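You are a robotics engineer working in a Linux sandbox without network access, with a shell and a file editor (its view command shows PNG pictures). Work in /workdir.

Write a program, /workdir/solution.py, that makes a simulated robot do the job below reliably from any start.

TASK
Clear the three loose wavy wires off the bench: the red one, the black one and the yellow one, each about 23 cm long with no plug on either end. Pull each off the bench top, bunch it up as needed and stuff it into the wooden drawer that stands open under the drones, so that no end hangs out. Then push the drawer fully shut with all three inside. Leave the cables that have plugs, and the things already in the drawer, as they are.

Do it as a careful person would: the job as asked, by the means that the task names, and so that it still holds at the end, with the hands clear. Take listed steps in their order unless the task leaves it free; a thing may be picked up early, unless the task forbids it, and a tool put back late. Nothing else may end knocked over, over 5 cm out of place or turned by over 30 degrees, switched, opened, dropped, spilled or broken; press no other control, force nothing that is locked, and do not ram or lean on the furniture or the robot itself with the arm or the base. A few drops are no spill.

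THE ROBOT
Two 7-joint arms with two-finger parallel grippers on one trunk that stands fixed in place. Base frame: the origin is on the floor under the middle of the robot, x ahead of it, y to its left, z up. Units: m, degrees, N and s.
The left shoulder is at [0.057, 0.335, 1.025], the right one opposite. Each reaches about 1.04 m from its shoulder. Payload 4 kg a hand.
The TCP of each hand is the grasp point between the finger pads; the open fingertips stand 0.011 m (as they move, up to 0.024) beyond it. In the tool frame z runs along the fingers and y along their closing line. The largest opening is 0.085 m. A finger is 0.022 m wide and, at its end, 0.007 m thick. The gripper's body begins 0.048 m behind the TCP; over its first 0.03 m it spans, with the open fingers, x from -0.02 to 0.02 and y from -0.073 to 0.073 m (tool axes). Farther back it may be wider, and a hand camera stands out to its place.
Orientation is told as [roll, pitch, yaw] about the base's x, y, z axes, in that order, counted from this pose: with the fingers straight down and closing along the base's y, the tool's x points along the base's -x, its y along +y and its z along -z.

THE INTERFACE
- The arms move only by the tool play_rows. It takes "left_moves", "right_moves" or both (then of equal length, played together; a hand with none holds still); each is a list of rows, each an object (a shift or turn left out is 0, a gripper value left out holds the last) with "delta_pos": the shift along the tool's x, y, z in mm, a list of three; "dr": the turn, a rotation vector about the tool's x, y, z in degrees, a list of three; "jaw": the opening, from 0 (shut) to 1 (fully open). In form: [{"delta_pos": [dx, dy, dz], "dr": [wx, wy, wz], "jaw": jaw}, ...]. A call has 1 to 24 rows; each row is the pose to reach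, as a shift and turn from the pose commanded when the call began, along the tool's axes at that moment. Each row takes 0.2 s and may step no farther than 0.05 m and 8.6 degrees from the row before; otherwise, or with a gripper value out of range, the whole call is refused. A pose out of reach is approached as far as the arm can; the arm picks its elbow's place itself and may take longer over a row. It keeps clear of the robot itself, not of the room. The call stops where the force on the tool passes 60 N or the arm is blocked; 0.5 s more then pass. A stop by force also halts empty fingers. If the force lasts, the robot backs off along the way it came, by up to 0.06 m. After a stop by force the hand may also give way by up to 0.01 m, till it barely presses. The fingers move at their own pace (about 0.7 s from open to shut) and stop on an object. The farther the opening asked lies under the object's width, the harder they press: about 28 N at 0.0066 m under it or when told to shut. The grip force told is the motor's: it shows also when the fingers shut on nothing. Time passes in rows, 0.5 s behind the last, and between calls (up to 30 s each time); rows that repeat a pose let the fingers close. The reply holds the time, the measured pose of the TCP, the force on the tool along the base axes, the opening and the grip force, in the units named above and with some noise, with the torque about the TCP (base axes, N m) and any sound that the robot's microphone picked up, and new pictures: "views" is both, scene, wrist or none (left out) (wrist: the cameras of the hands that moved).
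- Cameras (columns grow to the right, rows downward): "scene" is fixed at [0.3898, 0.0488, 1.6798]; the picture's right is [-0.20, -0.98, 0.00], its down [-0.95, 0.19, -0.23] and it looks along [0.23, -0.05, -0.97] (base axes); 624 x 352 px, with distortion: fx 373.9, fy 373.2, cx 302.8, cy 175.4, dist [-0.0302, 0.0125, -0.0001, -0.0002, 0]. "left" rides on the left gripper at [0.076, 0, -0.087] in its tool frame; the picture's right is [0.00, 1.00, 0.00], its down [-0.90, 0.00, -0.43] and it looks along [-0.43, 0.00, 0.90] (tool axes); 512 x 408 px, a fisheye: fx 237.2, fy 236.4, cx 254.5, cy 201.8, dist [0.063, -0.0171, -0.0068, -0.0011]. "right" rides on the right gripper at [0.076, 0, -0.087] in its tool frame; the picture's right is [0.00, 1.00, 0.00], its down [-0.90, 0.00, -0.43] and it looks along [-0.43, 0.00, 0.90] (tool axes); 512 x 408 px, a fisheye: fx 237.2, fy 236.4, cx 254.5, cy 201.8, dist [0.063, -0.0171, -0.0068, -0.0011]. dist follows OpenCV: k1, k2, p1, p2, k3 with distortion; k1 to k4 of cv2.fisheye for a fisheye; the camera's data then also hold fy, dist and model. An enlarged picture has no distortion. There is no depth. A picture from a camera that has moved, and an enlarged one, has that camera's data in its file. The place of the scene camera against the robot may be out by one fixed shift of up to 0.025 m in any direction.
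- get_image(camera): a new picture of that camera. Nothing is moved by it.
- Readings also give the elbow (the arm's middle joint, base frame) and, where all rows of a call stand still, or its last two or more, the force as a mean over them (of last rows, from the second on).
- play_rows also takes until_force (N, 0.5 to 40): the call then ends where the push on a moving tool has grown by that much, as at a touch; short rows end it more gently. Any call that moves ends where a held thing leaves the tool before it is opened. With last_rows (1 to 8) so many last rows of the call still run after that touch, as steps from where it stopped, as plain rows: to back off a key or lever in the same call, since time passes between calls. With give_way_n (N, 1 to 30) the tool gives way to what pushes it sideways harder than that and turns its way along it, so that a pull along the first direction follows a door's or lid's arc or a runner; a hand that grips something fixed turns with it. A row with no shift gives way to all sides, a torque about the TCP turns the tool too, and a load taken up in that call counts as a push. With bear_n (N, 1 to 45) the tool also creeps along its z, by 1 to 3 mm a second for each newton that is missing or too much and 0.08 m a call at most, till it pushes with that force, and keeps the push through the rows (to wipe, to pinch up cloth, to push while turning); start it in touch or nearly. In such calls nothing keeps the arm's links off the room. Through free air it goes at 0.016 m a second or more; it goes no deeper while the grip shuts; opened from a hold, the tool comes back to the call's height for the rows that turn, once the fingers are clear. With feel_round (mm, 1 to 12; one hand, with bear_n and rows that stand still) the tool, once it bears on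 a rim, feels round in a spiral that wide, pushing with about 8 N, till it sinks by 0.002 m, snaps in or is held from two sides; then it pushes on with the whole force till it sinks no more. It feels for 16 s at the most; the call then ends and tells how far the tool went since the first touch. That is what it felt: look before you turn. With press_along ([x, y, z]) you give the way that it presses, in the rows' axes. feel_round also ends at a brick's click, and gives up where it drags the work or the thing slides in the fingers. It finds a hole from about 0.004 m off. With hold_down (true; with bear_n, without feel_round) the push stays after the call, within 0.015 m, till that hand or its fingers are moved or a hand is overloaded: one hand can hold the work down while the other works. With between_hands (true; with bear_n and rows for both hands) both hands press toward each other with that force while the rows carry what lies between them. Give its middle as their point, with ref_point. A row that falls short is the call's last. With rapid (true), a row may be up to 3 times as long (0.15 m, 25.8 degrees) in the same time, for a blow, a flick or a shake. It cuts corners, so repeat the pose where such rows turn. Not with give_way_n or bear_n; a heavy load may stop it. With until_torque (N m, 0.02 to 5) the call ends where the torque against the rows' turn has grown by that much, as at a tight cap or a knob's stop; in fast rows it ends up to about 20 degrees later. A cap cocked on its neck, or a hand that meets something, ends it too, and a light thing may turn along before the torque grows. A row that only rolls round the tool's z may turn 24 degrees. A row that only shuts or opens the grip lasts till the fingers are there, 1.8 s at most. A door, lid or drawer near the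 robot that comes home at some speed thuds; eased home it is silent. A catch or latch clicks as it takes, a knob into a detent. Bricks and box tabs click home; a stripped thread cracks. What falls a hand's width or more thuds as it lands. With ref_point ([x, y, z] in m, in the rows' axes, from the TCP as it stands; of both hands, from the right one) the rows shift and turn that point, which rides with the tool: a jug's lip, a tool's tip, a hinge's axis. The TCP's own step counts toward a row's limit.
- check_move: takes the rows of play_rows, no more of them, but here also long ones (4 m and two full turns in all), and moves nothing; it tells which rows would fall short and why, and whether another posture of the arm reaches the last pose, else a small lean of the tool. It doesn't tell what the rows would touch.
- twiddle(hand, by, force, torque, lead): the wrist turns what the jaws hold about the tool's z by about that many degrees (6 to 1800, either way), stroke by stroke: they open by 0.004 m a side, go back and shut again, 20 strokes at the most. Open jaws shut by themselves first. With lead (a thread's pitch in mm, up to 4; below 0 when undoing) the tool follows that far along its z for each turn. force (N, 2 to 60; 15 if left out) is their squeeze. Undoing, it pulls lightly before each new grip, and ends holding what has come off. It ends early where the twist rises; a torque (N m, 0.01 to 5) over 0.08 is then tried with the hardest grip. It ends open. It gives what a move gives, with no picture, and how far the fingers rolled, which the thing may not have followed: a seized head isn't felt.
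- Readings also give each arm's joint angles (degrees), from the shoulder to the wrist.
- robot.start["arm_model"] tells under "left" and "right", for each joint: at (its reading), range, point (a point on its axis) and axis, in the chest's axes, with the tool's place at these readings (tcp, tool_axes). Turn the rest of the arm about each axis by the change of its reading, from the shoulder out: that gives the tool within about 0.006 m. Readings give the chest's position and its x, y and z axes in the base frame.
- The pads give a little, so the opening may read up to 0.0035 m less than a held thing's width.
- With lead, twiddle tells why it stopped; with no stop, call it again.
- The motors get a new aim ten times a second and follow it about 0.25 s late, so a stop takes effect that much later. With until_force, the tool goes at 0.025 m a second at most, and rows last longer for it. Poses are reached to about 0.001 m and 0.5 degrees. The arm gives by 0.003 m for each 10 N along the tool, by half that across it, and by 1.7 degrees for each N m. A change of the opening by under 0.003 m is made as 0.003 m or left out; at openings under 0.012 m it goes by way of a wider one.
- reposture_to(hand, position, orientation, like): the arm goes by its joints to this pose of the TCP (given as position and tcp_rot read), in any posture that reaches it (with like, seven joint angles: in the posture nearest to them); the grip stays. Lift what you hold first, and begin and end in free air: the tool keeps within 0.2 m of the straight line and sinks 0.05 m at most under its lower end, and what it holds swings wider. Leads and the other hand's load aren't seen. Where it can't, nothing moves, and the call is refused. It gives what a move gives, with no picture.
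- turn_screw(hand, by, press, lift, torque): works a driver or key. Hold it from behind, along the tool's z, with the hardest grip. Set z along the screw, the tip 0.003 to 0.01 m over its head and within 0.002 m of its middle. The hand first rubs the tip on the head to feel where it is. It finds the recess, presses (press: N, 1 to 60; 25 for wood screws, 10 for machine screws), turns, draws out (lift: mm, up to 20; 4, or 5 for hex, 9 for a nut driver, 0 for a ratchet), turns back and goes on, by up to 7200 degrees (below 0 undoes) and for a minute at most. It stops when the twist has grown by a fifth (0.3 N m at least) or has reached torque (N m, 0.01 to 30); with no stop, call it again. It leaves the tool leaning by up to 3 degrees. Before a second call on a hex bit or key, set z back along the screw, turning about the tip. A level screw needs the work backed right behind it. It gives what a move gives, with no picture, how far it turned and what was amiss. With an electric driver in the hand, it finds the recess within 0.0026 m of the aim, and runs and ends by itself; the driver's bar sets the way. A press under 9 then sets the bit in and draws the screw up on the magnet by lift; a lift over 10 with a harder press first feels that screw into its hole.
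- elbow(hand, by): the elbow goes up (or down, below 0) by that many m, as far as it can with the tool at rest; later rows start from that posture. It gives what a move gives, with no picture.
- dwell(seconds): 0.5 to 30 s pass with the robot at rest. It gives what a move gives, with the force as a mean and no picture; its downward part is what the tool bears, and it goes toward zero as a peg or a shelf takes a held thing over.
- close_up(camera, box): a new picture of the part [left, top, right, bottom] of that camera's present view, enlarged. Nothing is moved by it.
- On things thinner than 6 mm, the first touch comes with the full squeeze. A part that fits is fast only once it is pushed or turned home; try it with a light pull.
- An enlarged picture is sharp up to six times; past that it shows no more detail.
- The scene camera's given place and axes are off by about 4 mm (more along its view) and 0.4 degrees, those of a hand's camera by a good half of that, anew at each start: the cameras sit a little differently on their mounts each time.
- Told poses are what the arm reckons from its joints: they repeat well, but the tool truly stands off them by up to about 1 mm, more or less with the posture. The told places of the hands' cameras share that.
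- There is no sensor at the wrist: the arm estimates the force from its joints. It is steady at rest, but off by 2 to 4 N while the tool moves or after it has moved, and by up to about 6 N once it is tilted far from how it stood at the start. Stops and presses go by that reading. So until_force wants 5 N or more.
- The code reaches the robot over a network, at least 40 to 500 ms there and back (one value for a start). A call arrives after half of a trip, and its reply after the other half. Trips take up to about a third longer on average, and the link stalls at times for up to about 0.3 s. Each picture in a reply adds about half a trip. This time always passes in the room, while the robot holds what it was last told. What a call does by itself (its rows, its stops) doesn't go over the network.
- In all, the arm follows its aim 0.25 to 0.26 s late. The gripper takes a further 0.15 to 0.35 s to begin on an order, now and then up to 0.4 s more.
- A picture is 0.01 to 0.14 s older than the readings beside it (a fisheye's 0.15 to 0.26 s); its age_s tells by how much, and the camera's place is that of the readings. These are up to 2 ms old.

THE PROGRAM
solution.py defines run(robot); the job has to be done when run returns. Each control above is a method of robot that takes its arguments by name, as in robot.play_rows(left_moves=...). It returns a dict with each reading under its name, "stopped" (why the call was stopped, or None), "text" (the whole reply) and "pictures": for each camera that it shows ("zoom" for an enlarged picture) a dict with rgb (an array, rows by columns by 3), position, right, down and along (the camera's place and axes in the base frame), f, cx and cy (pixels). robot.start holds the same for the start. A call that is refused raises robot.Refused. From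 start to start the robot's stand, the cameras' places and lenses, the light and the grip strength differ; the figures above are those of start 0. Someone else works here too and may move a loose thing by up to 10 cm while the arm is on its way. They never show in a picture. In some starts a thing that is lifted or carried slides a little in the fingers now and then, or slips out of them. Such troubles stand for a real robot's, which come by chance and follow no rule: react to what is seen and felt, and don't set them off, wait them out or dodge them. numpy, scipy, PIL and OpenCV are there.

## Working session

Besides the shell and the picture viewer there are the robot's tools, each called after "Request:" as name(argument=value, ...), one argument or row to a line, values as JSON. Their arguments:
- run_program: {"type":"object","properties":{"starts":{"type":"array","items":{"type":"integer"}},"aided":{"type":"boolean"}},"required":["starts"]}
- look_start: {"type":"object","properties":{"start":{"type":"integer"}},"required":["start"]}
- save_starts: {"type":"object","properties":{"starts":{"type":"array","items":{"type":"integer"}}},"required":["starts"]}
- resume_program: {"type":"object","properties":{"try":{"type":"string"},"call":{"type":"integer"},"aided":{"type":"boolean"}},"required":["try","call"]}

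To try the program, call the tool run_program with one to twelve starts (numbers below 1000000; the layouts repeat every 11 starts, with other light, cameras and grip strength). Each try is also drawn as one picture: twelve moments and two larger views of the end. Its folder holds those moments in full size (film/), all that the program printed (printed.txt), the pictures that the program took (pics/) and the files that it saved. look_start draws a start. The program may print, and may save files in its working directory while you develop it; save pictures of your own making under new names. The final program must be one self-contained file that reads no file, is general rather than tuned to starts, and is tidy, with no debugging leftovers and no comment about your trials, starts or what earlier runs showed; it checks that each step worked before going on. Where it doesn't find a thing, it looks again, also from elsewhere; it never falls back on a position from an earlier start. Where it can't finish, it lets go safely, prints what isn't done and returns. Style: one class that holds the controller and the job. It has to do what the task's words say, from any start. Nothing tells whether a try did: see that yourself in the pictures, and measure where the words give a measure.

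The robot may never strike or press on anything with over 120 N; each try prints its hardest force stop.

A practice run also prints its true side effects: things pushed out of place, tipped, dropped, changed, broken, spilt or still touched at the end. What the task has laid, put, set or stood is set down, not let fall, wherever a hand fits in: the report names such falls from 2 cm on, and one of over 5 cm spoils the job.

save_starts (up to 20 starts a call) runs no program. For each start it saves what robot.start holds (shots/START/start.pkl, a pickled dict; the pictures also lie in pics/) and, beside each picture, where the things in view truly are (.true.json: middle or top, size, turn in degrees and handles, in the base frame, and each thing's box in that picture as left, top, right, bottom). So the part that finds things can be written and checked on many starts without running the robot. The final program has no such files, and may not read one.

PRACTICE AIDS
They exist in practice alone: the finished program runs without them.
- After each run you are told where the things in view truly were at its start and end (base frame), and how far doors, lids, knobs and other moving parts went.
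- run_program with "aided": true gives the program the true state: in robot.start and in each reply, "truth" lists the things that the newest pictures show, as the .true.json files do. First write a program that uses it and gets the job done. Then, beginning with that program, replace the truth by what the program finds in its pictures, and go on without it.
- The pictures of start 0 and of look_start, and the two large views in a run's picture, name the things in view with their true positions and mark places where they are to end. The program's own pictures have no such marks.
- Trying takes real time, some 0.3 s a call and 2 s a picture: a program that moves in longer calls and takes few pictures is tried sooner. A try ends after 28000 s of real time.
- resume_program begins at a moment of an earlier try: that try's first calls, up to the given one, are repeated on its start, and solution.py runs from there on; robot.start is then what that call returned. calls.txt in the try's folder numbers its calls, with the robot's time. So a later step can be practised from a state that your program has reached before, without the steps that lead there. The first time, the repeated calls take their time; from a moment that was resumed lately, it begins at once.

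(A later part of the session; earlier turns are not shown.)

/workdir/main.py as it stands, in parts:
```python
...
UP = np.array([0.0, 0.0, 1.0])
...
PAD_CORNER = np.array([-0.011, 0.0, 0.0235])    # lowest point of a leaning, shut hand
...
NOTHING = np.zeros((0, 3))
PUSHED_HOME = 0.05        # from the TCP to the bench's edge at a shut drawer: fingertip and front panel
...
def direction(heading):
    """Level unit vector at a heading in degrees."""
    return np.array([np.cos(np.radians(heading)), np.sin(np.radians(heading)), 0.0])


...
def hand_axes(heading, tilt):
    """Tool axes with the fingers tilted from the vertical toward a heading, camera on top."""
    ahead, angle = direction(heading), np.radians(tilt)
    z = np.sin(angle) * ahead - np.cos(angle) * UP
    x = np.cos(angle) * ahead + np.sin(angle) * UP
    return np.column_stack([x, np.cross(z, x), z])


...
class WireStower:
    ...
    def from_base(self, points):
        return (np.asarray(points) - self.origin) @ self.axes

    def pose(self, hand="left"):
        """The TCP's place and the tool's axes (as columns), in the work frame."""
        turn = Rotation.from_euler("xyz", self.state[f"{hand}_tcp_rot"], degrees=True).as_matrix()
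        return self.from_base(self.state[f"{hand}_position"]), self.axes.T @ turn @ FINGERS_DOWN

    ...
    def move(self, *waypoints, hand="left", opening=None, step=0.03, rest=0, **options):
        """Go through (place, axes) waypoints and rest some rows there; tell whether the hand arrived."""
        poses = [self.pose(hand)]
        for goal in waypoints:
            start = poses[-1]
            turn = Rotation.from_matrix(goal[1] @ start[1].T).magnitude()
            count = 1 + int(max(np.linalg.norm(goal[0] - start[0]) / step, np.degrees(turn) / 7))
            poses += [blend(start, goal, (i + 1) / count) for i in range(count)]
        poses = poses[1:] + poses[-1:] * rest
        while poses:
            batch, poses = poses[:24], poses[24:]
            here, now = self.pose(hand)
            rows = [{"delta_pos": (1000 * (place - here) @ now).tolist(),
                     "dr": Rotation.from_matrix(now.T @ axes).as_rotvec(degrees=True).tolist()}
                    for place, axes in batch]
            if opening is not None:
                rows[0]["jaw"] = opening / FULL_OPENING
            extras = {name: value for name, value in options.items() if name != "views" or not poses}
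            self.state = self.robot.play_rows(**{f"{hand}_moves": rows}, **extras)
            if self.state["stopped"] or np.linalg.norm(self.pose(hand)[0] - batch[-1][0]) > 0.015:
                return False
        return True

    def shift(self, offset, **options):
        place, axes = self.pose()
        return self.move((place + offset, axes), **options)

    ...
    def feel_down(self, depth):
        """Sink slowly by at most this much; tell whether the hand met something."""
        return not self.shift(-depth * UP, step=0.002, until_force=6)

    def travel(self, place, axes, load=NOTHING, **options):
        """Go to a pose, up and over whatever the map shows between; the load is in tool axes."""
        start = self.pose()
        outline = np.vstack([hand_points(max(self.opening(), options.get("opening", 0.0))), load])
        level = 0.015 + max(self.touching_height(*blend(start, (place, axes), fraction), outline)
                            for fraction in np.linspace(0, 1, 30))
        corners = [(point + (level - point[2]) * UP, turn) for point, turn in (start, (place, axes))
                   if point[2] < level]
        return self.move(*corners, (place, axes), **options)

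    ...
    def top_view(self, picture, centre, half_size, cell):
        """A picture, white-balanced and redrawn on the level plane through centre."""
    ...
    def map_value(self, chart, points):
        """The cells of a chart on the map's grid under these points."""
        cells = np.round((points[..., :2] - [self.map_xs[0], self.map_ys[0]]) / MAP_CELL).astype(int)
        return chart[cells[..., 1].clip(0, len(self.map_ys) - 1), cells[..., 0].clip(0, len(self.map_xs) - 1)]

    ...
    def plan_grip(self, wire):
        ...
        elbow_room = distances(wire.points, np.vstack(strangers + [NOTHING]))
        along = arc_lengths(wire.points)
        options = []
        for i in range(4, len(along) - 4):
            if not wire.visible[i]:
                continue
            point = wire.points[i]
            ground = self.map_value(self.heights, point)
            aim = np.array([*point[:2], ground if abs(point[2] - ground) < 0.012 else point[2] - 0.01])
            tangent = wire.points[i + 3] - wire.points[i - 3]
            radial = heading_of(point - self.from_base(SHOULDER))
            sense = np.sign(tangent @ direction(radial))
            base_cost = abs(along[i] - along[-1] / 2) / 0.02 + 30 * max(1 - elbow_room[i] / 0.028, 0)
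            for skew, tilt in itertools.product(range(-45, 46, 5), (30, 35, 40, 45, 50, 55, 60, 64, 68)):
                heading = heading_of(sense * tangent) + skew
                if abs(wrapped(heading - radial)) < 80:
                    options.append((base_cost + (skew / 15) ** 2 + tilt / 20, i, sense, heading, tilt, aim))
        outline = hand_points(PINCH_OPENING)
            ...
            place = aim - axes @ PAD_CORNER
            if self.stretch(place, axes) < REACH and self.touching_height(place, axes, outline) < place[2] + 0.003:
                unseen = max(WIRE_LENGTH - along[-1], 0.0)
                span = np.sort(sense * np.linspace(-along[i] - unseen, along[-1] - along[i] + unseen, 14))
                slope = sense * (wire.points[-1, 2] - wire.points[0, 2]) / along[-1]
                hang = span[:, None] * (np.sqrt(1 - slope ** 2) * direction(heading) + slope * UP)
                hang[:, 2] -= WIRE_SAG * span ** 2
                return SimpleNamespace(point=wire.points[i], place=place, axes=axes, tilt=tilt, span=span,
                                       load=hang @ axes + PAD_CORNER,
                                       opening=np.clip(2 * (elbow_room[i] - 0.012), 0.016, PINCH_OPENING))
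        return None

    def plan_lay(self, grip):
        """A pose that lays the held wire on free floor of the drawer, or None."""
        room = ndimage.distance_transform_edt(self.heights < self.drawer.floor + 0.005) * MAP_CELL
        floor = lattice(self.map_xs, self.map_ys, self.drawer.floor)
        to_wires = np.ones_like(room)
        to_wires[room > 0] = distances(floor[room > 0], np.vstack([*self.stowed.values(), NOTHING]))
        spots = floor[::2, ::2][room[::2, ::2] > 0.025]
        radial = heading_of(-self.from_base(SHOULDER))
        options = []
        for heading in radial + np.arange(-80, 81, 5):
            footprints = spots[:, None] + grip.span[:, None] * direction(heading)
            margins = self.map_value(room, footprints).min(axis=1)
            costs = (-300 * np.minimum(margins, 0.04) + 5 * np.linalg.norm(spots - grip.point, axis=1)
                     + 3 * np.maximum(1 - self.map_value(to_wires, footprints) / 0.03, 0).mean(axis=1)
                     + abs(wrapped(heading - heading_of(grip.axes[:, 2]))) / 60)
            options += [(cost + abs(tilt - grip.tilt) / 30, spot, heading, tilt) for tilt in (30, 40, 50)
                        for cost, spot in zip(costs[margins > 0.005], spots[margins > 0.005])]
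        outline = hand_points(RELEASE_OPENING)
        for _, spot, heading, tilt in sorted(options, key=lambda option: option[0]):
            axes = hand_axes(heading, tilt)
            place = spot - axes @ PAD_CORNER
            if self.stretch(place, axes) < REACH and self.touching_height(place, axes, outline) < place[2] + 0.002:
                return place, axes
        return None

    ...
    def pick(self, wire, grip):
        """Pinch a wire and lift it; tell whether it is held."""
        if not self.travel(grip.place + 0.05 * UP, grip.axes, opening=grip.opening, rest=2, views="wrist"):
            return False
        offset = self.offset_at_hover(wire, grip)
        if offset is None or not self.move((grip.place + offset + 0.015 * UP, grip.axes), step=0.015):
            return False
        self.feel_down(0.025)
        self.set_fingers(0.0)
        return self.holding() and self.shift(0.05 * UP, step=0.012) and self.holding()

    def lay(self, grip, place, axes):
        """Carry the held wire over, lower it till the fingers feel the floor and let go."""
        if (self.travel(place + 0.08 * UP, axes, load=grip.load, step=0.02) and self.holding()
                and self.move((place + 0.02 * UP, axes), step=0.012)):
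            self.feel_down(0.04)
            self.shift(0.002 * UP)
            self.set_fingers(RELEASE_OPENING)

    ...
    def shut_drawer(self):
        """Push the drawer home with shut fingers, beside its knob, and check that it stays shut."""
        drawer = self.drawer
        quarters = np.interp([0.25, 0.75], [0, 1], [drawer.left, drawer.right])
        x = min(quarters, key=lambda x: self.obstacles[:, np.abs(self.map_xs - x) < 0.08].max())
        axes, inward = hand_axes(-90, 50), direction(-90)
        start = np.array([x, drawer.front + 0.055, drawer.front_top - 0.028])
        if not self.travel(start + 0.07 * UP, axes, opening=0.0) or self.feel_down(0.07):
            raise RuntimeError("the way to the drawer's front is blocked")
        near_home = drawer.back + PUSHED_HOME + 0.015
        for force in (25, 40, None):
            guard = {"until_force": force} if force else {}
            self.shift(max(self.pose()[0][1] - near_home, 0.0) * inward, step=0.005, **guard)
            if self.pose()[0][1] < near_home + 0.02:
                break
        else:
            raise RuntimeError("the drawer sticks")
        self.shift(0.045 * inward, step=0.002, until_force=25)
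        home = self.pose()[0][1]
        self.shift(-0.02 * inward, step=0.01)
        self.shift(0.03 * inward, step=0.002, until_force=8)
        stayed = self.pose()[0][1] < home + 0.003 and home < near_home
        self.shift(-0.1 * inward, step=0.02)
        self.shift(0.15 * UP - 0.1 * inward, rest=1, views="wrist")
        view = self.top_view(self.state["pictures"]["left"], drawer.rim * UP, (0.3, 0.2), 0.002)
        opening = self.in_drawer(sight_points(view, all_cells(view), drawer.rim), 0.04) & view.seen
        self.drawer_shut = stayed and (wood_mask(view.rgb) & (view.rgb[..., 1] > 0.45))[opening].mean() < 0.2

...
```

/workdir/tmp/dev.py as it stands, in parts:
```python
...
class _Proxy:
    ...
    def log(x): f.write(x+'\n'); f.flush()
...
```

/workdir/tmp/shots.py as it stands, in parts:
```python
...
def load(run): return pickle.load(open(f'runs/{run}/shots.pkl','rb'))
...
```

View /workdir/runs/008_start16/film.png

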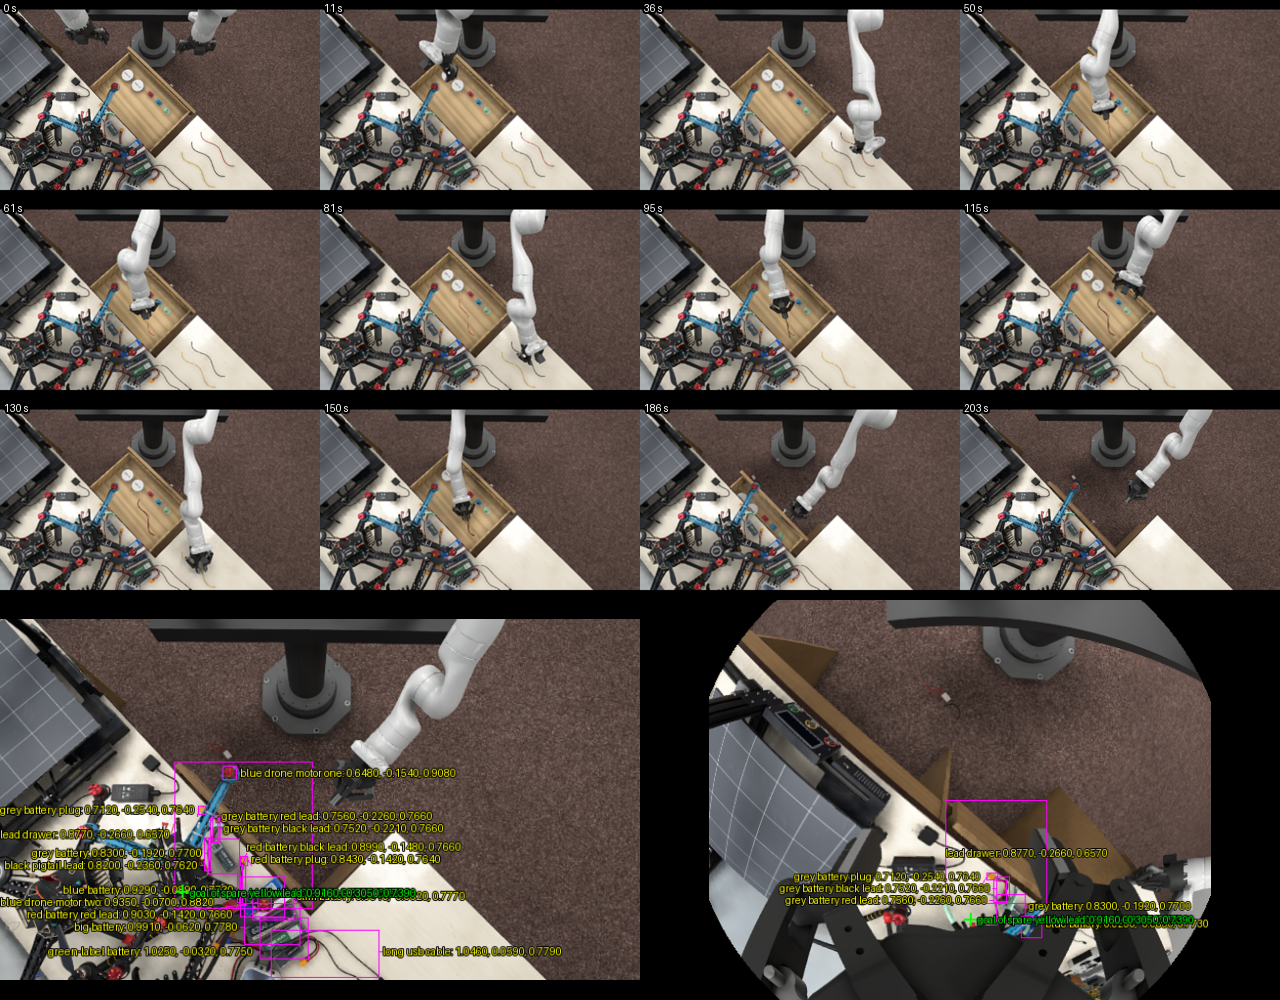

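```bash
cd /workdir; cat runs/008_start16/log.txt | sed -e "s/{'views': 'wrist'}/V/; s/play_rows //; s/stop=None//; s/colour=//; s/the force on the tool changed by as much as was asked/TOUCH/g" | cut -c1-210 | awk 'NR<48 || NR>112'
```

```text
  #1 n=6 {} t=2.0 p=[0.511 0.184 0.974] F=[-1.4, -0.9, -0.1] w=0.0852 j=[-9.3, 32.8, -44.4, 85.5, 23.5, 71.4, 141.9] el=1.3808  
  #2 n=16 {} t=6.0 p=[0.511 0.183 1.   ] F=[-0.9, 0.9, -0.3] w=0.0852 j=[4.4, 26.2, -20.9, 83.0, 9.6, 72.4, 53.8] el=1.4029  
  #3 n=9 V t=8.7 p=[-0.1   0.16  1.  ] F=[-0.7, 0.9, -0.2] w=0.0852 j=[24.0, 22.6, -15.5, 93.4, 3.8, 39.9, 5.1] el=1.414  
  #4 n=7 V t=11.3 p=[-0.1    0.02   0.999] F=[-1.1, 0.4, 0.5] w=0.0852 j=[31.8, 40.7, -12.2, 62.2, 7.4, 52.9, 2.3] el=1.345  
  #5 n=9 V t=14.1 p=[0.1  0.02 1.  ] F=[-1.5, -0.4, -1.8] w=0.0852 j=[13.9, 50.6, -16.0, 43.2, 3.3, 64.0, 22.2] el=1.293  
  #6 n=7 V t=16.6 p=[0.099 0.161 1.   ] F=[-1.2, 0.9, 1.2] w=0.0852 j=[-0.1, 32.4, -21.0, 78.8, -1.5, 48.4, 29.6] el=1.3809  
< measure_drawer [0.7s] left=-0.264 right=0.227 back=-0.139 front=0.186 bench=0.751 front_top=0.725 rim=0.714 floor=0.63
> stow (red)
> look ([0.449 0.108 0.756])
  #7 n=11 V t=28.0 p=[0.337 0.157 0.889] F=[-0.9, 2.0, 0.8] w=0.0852 j=[5.1, 50.3, 3.4, 65.5, -0.8, 34.3, -3.2] el=1.293  
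  #8 n=5 V t=30.0 p=[0.418 0.139 0.888] F=[-2.1, -0.2, -0.4] w=0.0852 j=[-0.3, 61.2, 1.4, 42.0, -2.1, 46.8, 1.4] el=1.2279  
  #9 n=5 V t=32.1 p=[0.4   0.221 0.888] F=[0.4, 1.0, -0.1] w=0.0852 j=[-5.6, 50.5, -1.3, 65.3, -2.5, 34.6, 6.5] el=1.2932  
     sees red visible=1.0 length=0.256 sunk=0.0 loose=1.0 sure=1.0 merit=0.276 box=(array([0.336, 0.093, 0.756]), array([0.566, 0.123, 0.756]))
     sees black visible=1.0 length=0.258 sunk=0.0 loose=1.0 sure=1.0 merit=0.278 box=(array([0.337, 0.022, 0.754]), array([0.568, 0.053, 0.756]))
     sees yellow visible=1.0 length=0.253 sunk=0.0 loose=1.0 sure=1.0 merit=0.273 box=(array([ 0.337, -0.047,  0.756]), array([ 0.564, -0.018,  0.758]))
< find [2.1s] red visible=1.0 length=0.256 sunk=0.0 loose=1.0 sure=1.0 merit=0.276 box=(array([0.336, 0.093, 0.756]), array([0.566, 0.123, 0.756]))
< is_stowed [0.0s] False
< plan_grip [0.1s] point=[0.453 0.123 0.756] place=[0.448 0.124 0.777] axes=-13.993 tilt=35.0 span=[-0.128  0.124] opening=0.028
< plan_lay [0.0s] ([ 0.078 -0.019  0.656], h-32/t30)
  #10 n=7 V t=36.2 p=[0.448 0.124 0.827] F=[-0.6, 0.2, -0.3] w=0.0283 j=[10.7, 74.6, 25.0, 27.1, -2.5, 51.8, -39.8] el=1.134  
< offset_at_hover [0.1s] [-0. -0. -0.]
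  #11 n=3 {} t=37.9 p=[0.448 0.124 0.792] F=[-0.6, 0.6, -1.7] w=0.0283 j=[11.2, 76.9, 25.5, 28.6, -2.3, 48.2, -41.8] el=1.1171  
  #12 n=13 {'until_force': 6} t=40.2 p=[0.448 0.124 0.786] F=[0.0, 1.3, 0.3] w=0.0283 j=[11.2, 77.4, 25.5, 28.6, -2.3, 47.8, -42.0] el=1.114 stop=stopped in row 8 (left hand): TOUCH; the commanded pose now lies
  #13 n=2 {} t=42.0 p=[0.448 0.124 0.786] F=[0.5, -0.2, 1.9] w=0.0012 j=[11.1, 77.3, 25.4, 28.8, -2.3, 47.7, -41.9] el=1.115  
  #14 n=5 {} t=43.9 p=[0.449 0.125 0.835] F=[0.6, 0.3, -1.4] w=0.0012 j=[10.7, 74.1, 25.0, 26.9, -2.2, 52.5, -40.3] el=1.138  
< pick [0.2s] True
  #15 n=24 {} t=49.5 p=[ 0.077 -0.018  0.795] F=[-0.5, -1.0, -0.3] w=0.0012 j=[42.6, 67.1, 23.5, 49.0, 1.2, 45.6, -50.8] el=1.1861  
  #16 n=3 {} t=50.9 p=[ 0.078 -0.019  0.736] F=[-1.1, 0.8, 0.3] w=0.0012 j=[43.0, 72.2, 24.2, 49.5, 1.0, 40.5, -53.5] el=1.151  
  #17 n=6 {} t=52.8 p=[ 0.079 -0.018  0.676] F=[0.2, 0.6, 0.4] w=0.0012 j=[42.7, 77.9, 24.2, 47.8, 0.7, 36.8, -55.0] el=1.1099  
  #18 n=21 {'until_force': 6} t=55.5 p=[ 0.079 -0.018  0.661] F=[-1.4, -0.5, 0.0] w=0.0012 j=[42.5, 79.5, 24.3, 47.0, 0.6, 36.2, -55.4] el=1.0991 stop=stopped in row 9 (left hand): TOUCH; the commanded pose now
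  #19 n=1 {} t=56.5 p=[ 0.079 -0.018  0.664] F=[-1.4, 1.5, -0.5] w=0.0012 j=[42.6, 79.2, 24.2, 47.2, 0.6, 36.3, -55.3] el=1.1009  
  #20 n=2 {} t=58.0 p=[ 0.079 -0.018  0.664] F=[-1.4, 1.4, -0.5] w=0.0204 j=[42.6, 79.2, 24.3, 47.2, 0.6, 36.3, -55.3] el=1.1009  
> let_go ()
  #21 n=9 {} t=60.6 p=[ 0.079 -0.019  0.841] F=[0.3, 0.6, -2.6] w=0.0204 j=[42.2, 63.8, 23.2, 47.3, 1.6, 50.1, -49.4] el=1.2079  
  #22 elbow n=0 {'hand': 'left', 'by': 0.1} t=62.0 p=[ 0.079 -0.019  0.841] F=[0.3, 0.8, -1.2] w=0.0204 j=[39.7, 63.3, 15.6, 47.0, 10.4, 50.4, -53.5] el=1.2119  
> look ([ 0.079 -0.018  0.63 ])
  #23 n=8 V t=64.4 p=[-0.004  0.086  0.889] F=[-0.3, 1.0, -0.8] w=0.0852 j=[26.9, 38.7, -6.7, 90.5, 18.2, 22.1, -20.1] el=1.3539  
  #24 n=5 V t=66.5 p=[0.061 0.033 0.887] F=[-1.1, 1.3, -1.3] w=0.0852 j=[19.3, 47.1, -12.3, 74.1, 16.3, 30.3, -10.9] el=1.312  
  #25 n=5 V t=68.5 p=[0.081 0.114 0.888] F=[-0.8, 1.1, -0.8] w=0.0852 j=[12.8, 39.4, -13.2, 90.3, 16.4, 21.7, -8.4] el=1.3511  
     sees red visible=1.0 length=0.257 sunk=1.0 loose=1.0 sure=1.0 merit=0.257 box=(array([-0.029, -0.076,  0.626]), array([0.183, 0.02 , 0.63 ]))
< find [1.7s] red visible=1.0 length=0.257 sunk=1.0 loose=1.0 sure=1.0 merit=0.257 box=(array([-0.029, -0.076,  0.626]), array([0.183, 0.02 , 0.63 ]))
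< is_stowed [0.0s] True
> stow (black)
> look ([0.452 0.037 0.755])
  #26 n=11 V t=72.9 p=[0.327 0.11  0.884] F=[-1.3, 1.5, 1.0] w=0.0852 j=[5.3, 51.0, -2.3, 71.4, 13.1, 18.1, -14.6] el=1.2901  
  #27 n=5 V t=75.0 p=[0.406 0.088 0.885] F=[-1.3, 1.3, -1.7] w=0.0852 j=[-1.0, 60.9, -8.7, 49.7, 12.1, 30.2, -5.7] el=1.23  
  #28 n=5 V t=77.0 p=[0.393 0.169 0.886] F=[-1.9, -0.8, -0.8] w=0.0852 j=[-6.8, 51.4, -9.6, 71.2, 12.2, 18.1, -4.2] el=1.2881  
> stow (red)
< find [0.0s] red visible=0.8 length=0.201 sunk=1.0 loose=1.0 sure=1.0 merit=0.161 box=(array([ 0.013, -0.077,  0.626]), array([ 0.182, -0.011,  0.63 ]))
< is_stowed [0.0s] True
> stow (black)
< find [0.0s] black visible=0.781 length=0.256 sunk=1.0 loose=1.0 sure=1.0 merit=0.2 box=(array([-0.033, -0.078,  0.628]), array([0.18 , 0.01 , 0.632]))
< is_stowed [0.0s] True
> stow (yellow)
< find [0.0s] yellow visible=1.0 length=0.258 sunk=1.0 loose=1.0 sure=1.0 merit=0.258 box=(array([-0.04 , -0.094,  0.63 ]), array([0.166, 0.022, 0.632]))
< is_stowed [0.0s] True
> shut_drawer ()
  #64 n=7 {} t=165.3 p=[0.103 0.242 0.767] F=[-1.0, -1.9, -1.5] w=0.0 j=[-7.3, 53.4, -4.9, 121.2, 50.7, -43.6, -2.7] el=1.276  
  #65 n=24 {'until_force': 6} t=170.9 p=[0.103 0.241 0.719] F=[-2.3, -0.1, 0.7] w=0.0 j=[-6.4, 60.6, -3.7, 119.1, 47.4, -47.4, 2.2] el=1.2321  
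  #66 n=12 {'until_force': 6} t=174.1 p=[0.103 0.241 0.697] F=[-0.5, 1.2, -0.8] w=0.0 j=[-6.1, 64.3, -3.2, 118.0, 45.9, -49.8, 4.7] el=1.207  
  #67 n=24 {'until_force': 25} t=179.8 p=[0.103 0.132 0.697] F=[-14.6, 9.0, 4.3] w=0.0 j=[1.7, 65.5, -7.7, 102.5, 43.4, -36.2, -4.5] el=1.1999  
  #68 n=24 {'until_force': 25} t=185.7 p=[0.102 0.003 0.697] F=[-14.7, 9.3, 4.7] w=0.0 j=[6.8, 71.9, -15.2, 78.6, 52.0, -18.1, -17.6] el=1.1569  
  #69 n=16 {'until_force': 25} t=189.7 p=[ 0.102 -0.075  0.696] F=[-15.8, 8.8, 3.4] w=0.0 j=[4.9, 81.5, -33.5, 60.3, 66.2, -0.8, -20.3] el=1.0909  
  #70 n=23 {'until_force': 25} t=193.2 p=[ 0.103 -0.089  0.696] F=[-7.5, 2.1, 1.2] w=0.0 j=[3.0, 85.7, -44.1, 55.4, 68.2, 6.8, -13.3] el=1.0609 stop=stopped in row 13 (left hand): TOUCH; the commanded pose now 
  #71 n=3 {} t=194.5 p=[ 0.102 -0.07   0.695] F=[-1.2, 1.7, 0.6] w=0.0 j=[4.3, 81.3, -34.0, 61.1, 66.3, -0.4, -19.8] el=1.0921  
  #72 n=16 {'until_force': 8} t=198.0 p=[ 0.103 -0.089  0.695] F=[-1.4, 0.6, -2.7] w=0.0 j=[3.2, 85.6, -43.7, 55.4, 68.1, 6.6, -13.6] el=1.062 stop=stopped in row 13 (left hand): TOUCH; the commanded pose now l
  #73 n=6 {} t=200.1 p=[0.103 0.012 0.695] F=[-1.9, 0.0, -1.1] w=0.0 j=[7.4, 71.2, -13.0, 80.8, 49.3, -20.6, -16.0] el=1.1618  
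  #74 n=8 V t=202.4 p=[0.103 0.111 0.845] F=[-0.7, -0.6, -2.4] w=0.0 j=[-4.2, 48.7, -19.6, 102.8, 56.7, -18.6, -20.3] el=1.3041  
< shut_drawer [0.2s] None
```

```bash
cd /workdir; cat > tmp/st.py <<'EOF'
import sys,re,glob
for d in sorted(glob.glob('runs/'+sys.argv[1]+'*')):
    L=open(d+'/log.txt').read().split('\n'); out=[d[5:]]
    plan=None
    for i,l in enumerate(L):
        if l.startswith('< measure'): out.append(re.sub(r'.*(bench=)',r'\1',l))
        if l.startswith('< plan_grip') and 'None' not in l:
            g=float(re.search(r'place=\[(.*?)\]',l)[1].split()[2]); a=re.search(r'axes=(\S+) tilt=(\S+) span=\[(.*?)\]',l); gs=f"h{float(a[1]):.0f}/t{a[2][:2]} s{float(a[3].split()[0])*100:.0f}"; plan=[g]
        if l.startswith('< plan_lay') and 'None' not in l: q=re.search(r'\(\[(.*?)\], (\S+)\)',l); plan.append(float(q[1].split()[2])); out.append('\n   '+gs+' -> '+','.join(q[1].split()[:2])+' '+q[2])
        if l.startswith('< offset'): out.append('off '+('None' if 'None' in l else str(round(1000*max(abs(float(x)) for x in re.findall(r'\[(.*?)\]',l)[1].split())))))
        if "{'until_force': 6}" in l and plan:
            z=float(re.search(r'p=\[(.*?)\]',l)[1].split()[2]); out.append(f"dz{1000*(z-plan.pop(0)):+.0f}"+('' if 'stopped' in l else '(no touch)'))
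        if l.startswith('< pick'): out.append(l.split()[-1])
        if l.startswith('< is_stowed') and 'True' in l: out.append('IN')
        if l.startswith('> look'): out.append('L')
        if l.startswith('TRICK') or 'Error' in l: out.append('['+l+']')
        if 'stopped in' in l and 'changed by as much' not in l: out.append('STOP:'+l[l.index('stop='):][:150])
        if 'thud' in l: out.append('thud')
    print(*out, open(d+'/printed.txt').read().strip()[:40])
EOF
python3 tmp/st.py 008; grep -h "until_force': [28]" runs/008_start1[78]/log.txt | cut -c1-190; grep -m1 "stopped in" runs/008_start17/log.txt | cut -c170-
```

```text
008_start16 bench=0.751 front_top=0.725 rim=0.714 floor=0.63 L 
   h-14/t35 s-13 -> 0.078,-0.019 h-32/t30 off 0 dz+9 True dz+5 L IN L 
   h-20/t50 s-13 -> 0.071,-0.024 h-32/t50 off 1 dz+9 True dz+8 L IN L 
   h-30/t64 s-14 -> 0.071,-0.024 h-32/t50 off 1 dz+9 True dz+9 L IN IN IN IN thud All three wires are in the shut drawer.
008_start17 bench=0.754 front_top=0.729 rim=0.717 floor=0.631 L 
   h-6/t30 s-12 -> 0.041,-0.015 h-30/t50 off 0 dz+6 True dz+4 L IN L 
   h-13/t40 s-13 -> 0.054,-0.017 h-30/t40 off 0 dz+6 True dz+7 L IN L 
   h-19/t55 s-13 -> 0.051,-0.015 h-30/t50 off 0 dz+6 True dz+7 L IN IN IN IN thud All three wires are in the shut drawer.
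008_start18 bench=0.758 front_top=0.734 rim=0.722 floor=0.638 L 
   h-8/t30 s-13 -> 0.04,-0.025 h-29/t50 off 2 dz+2 True dz-1 L IN L 
   h-13/t45 s-13 -> 0.04,-0.025 h-29/t50 off 1 dz+3 True dz+0 L IN L 
   h-27/t55 s-14 -> 0.05,-0.025 h-29/t50 off 1 dz+3 True dz+3 L IN IN IN IN thud All three wires are in the shut drawer.
  #67 play_rows n=24 {'until_force': 25} t=167.5 p=[0.084 0.139 0.701] F=[-10.5, 6.8, 6.1] w=0.0 j=[7.0, 63.3, 5.8, 111.4, 46.2, -49.3, -10.1] el=1.213 stop=None 
  #68 play_rows n=24 {'until_force': 25} t=173.1 p=[0.083 0.012 0.701] F=[-12.0, 5.3, 3.7] w=0.0 j=[12.6, 66.8, 0.3, 90.4, 50.0, -32.4, -23.6] el=1.1909 stop=None 
  #69 play_rows n=16 {'until_force': 25} t=176.9 p=[ 0.083 -0.067  0.701] F=[-13.9, 4.3, 1.9] w=0.0 j=[13.1, 71.8, -6.6, 74.2, 60.4, -20.4, -34.1] el=1.1569 stop=None 
  #70 play_rows n=23 {'until_force': 25} t=180.6 p=[ 0.085 -0.084  0.701] F=[-4.6, 3.4, 3.0] w=0.0 j=[11.8, 73.5, -10.8, 69.4, 68.7, -15.8, -40.1] el=1.146 stop=stopped in row 16 (left hand)
  #72 play_rows n=16 {'until_force': 8} t=185.2 p=[ 0.084 -0.084  0.699] F=[-0.2, -0.3, 2.3] w=0.0 j=[11.5, 73.7, -11.8, 69.2, 69.8, -14.9, -40.5] el=1.1439 stop=stopped in row 14 (left hand
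  #67 play_rows n=24 {'until_force': 25} t=184.9 p=[0.081 0.127 0.706] F=[-5.2, 3.3, 1.8] w=0.0 j=[12.3, 62.9, -0.9, 107.0, 37.0, -40.7, -7.4] el=1.2161 stop=None 
  #68 play_rows n=24 {'until_force': 25} t=190.6 p=[0.08  0.004 0.706] F=[-6.0, 1.9, 1.5] w=0.0 j=[15.6, 68.4, -7.4, 83.7, 43.0, -22.4, -18.0] el=1.181 stop=None 
  #69 play_rows n=15 {'until_force': 25} t=194.4 p=[ 0.08  -0.072  0.706] F=[-8.4, 2.0, 0.8] w=0.0 j=[13.6, 75.7, -20.0, 65.7, 54.4, -7.5, -22.6] el=1.1309 stop=None 
  #70 play_rows n=23 {'until_force': 25} t=197.5 p=[ 0.081 -0.084  0.707] F=[-3.2, 1.3, 3.0] w=0.0 j=[11.9, 77.9, -26.2, 62.0, 58.1, -2.4, -21.7] el=1.1161 stop=stopped in row 12 (left hand)
  #72 play_rows n=16 {'until_force': 8} t=202.3 p=[ 0.08  -0.084  0.705] F=[0.5, -1.6, 0.0] w=0.0 j=[12.0, 77.9, -25.9, 61.9, 57.8, -2.5, -21.6] el=1.1161 stop=stopped in row 14 (left hand):
w 10 (left hand): the force on the tool changed by as much as was asked; the commanded pose now lies on the row's line, as far along as the tool got 
```

```bash
cd /workdir; grep -h thud runs/008*/log.txt | sed 's/F=.*stop=/ /' | cut -c1-60,150-400; python3 - <<'EOF'
import pickle
st,rec=pickle.load(open('runs/008_start17/rec.pkl','rb'))
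for i in (69,):
    print(rec[i][2]['text'][-900:])
EOF
```

```text
  #70 play_rows n=23 {'until_force': 25} t=193.2 p=[ 0.103 - was asked; the commanded pose now lies on the row's line, as far along as the tool got ['heard: thud']
  #70 play_rows n=23 {'until_force': 25} t=180.6 p=[ 0.085 - was asked; the commanded pose now lies on the row's line, as far along as the tool got ['heard: thud']
  #70 play_rows n=23 {'until_force': 25} t=197.5 p=[ 0.081 - was asked; the commanded pose now lies on the row's line, as far along as the tool got ['heard: thud']
cp_rot: [0.0, 49.7, 135.5]
left_contact_force: [-4.6, 3.4, 3.0]
left_wrist_torque: [-0.08, 0.1, 0.14]
left_gripper_width: 0.0
left_grip_force: 25.5
left_joint angles: [11.8, 73.5, -10.8, 69.4, 68.7, -15.8, -40.1]
left_elbow: [0.4561, 0.2529, 1.146]
right_position: [0.3798, -0.3403, 1.0802]
right_tcp_rot: [0.0, 0.1, 0.0]
right_contact_force: [-0.6, 1.4, 0.4]
right_wrist_torque: [-0.19, -0.04, 0.01]
right_gripper_width: 0.0852
right_grip_force: 0.0
right_joint angles: [-61.3, 6.5, -65.0, 97.3, 6.0, 80.1, 175.4]
right_elbow: [0.072, -0.3711, 1.4428]
left joints allow a turn about the tool's z of: [310.0, -360.0]
chest position: [-0.0001, 0.0, 1.0249]
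chest axes: [[1.0, 0.0, 0.0002], [0.0, 1.0, 0.0], [-0.0002, 0.0, 1.0]]
heard: thud
stopped in row 16 (left hand): the force on the tool changed by as much as was asked; the commanded pose now lies on the row's line, as far along as the tool got
```

```bash
cd /workdir; python3 - <<'EOF'
import pickle,glob,re
for f in sorted(glob.glob('runs/008*/rec.pkl')):
    st,rec=pickle.load(open(f,'rb'))
    print(f,sorted({(r['left_gripper_width']) for n,k,r in rec if r['left_gripper_width']<0.005}),max(r['left_grip_force'] for n,k,r in rec))
for f in sorted(glob.glob('runs/004*/printed.txt')+glob.glob('runs/005*/log.txt')):
    m=[(float(a),float(b)) for a,b in re.findall(r' w (\S+) (\S+) j',open(f).read())]
    print(f,sorted({a for a,b in m if a<0.005}),max(b for a,b in m))
EOF
```

```text
runs/008_start16/rec.pkl [0.0, 0.0012, 0.0019] 37.2
runs/008_start17/rec.pkl [0.0, 0.0015, 0.002] 34.3
runs/008_start18/rec.pkl [0.0, 0.0016, 0.0019] 32.7
runs/004_start0/printed.txt [0.0, 0.0017, 0.0024] 28.7
runs/004_start1/printed.txt [0.0, 0.0015, 0.0021, 0.0025] 27.3
runs/004_start4/printed.txt [0.0, 0.0012, 0.0016] 43.3
runs/004_start5/printed.txt [0.0, 0.0016, 0.0019] 44.4
runs/004_start6/printed.txt [0.0, 0.0012, 0.002] 33.7
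runs/004_start7/printed.txt [0.0, 0.0011, 0.0015] 41.3
runs/004_start8/printed.txt [0.0, 0.0013, 0.0017] 44.4
runs/004_start9/printed.txt [0.0, 0.0017, 0.002] 40.5
runs/005_start12/log.txt [0.0016, 0.002] 42.2
runs/005_start13/log.txt [0.002, 0.0024] 28.4
runs/005_start14/log.txt [0.002, 0.0024] 22.2
runs/005_start15/log.txt [0.002, 0.0025] 26.3
```

```bash
cd /workdir; python3 - <<'EOF'
s=open('main.py').read()
def rep(a,b):
    global s
    assert s.count(a)==1,(a,s.count(a))
    s=s.replace(a,b)
rep('''grip.place + offset + 0.015 * UP, grip.axes), step=0.015)''','''grip.place + offset + 0.022 * UP, grip.axes), step=0.015)''')
rep('''        self.feel_down(0.025)
''','''        self.feel_down(grip.depth + 0.022)
''')
rep('''self.move((place + 0.02 * UP, axes), step=0.012)):
            self.feel_down(0.04)''','''self.move((place + 0.025 * UP, axes), step=0.012)):
            self.feel_down(0.045)''')
rep('''            aim = np.array([*point[:2], ground if abs(point[2] - ground) < 0.012 else point[2] - 0.01])
''','''            aim = np.array([*point[:2], ground if abs(point[2] - ground) < 0.012 else point[2] - 0.008])
''')
rep('''                                       load=hang @ axes + PAD_CORNER,
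''','''                                       load=hang @ axes + PAD_CORNER,
                                       depth=0.015 if aim[2] == self.map_value(self.heights, aim) else 0.002,
''')
rep('''-300 * np.minimum(margins, 0.04) + 5 *''','''-300 * np.minimum(margins, 0.03) + 5 *''')
rep('''+ 3 * np.maximum(1 - self.map_value(to_wires''','''+ 6 * np.maximum(1 - self.map_value(to_wires''')
rep('''    def travel(self''','''    def push_to(self, line, step, force):
        """Push the way the drawer shuts, up to a line of y; tell whether this force was enough."""
        distance = self.pose()[0][1] - line
        strokes = int(np.ceil(distance / (23 * step)))
        for _ in range(strokes):
            resistance = np.dot(self.state["left_contact_force"], self.axes[:, 1])
            if not self.shift(distance / strokes * direction(-90), step=step,
                              until_force=float(np.clip(force - resistance, 6, 40))):
                return False
        return True

    def travel(self''')
a=s.index('        near_home = drawer.back + PUSHED_HOME'); b=s.index('        view = self.top_view(self.state["pictures"]["left"], drawer.rim')
s=s[:a]+'''        near_home = drawer.back + PUSHED_HOME + 0.016
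        for force in (35, 50):
            self.push_to(near_home, 0.005, force)
            if self.pose()[0][1] < near_home + 0.015:
                self.push_to(near_home - 0.04, 0.0008, force)
            if self.pose()[0][1] < near_home - 0.004:
                break
        else:
            raise RuntimeError("the drawer sticks")
        home = self.pose()[0][1]
        self.shift(0.015 * outward, step=0.01)
        stayed = not self.push_to(home - 0.01, 0.002, 8) and self.pose()[0][1] < home + 0.003
        self.shift(0.1 * outward, step=0.02)
        self.shift(0.1 * outward + 0.15 * UP, rest=1, views="wrist")
'''+s[b:]
rep("axes, inward = hand_axes(-90, 50), direction(-90)","axes, outward = hand_axes(-90, 50), direction(90)")
open('main.py','w').write(s)
EOF
cat > tmp/trick_slip.py <<'EOF'

def _TRICKS(job,p,log):
    st=p.start; rng=np.random.default_rng(int(st['left_position'][0]*1e4+st['right_position'][2]*1e4))
    left={'n':4}; orig=job.travel
    def travel(place,axes,load=NOTHING,**o):
        if len(load) and left['n']>0 and rng.random()<0.7:
            left['n']-=1
            real=job.robot
            class R:
                Refused=real.Refused
                def play_rows(s,left_moves,**k):
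                    n=int(rng.integers(1,len(left_moves)+1))
                    real.play_rows(left_moves=left_moves[:n])
                    real.play_rows(left_moves=[{'jaw':0.2}]*3)
                    r=dict(real.play_rows(left_moves=[{'jaw':0.0}]*1)); r['stopped']='slip'
                    log(f"TRICK slip at {job.from_base(r['left_position']).round(2)} w={r['left_gripper_width']}")
                    return r
            job.robot=R()
            try: return orig(place,axes,load=load,**o)
            finally: job.robot=real
        return orig(place,axes,load=load,**o)
    job.travel=travel
EOF
cat main.py tmp/dev.py tmp/trick_slip.py > solution.py
```

```text
(no output)
```

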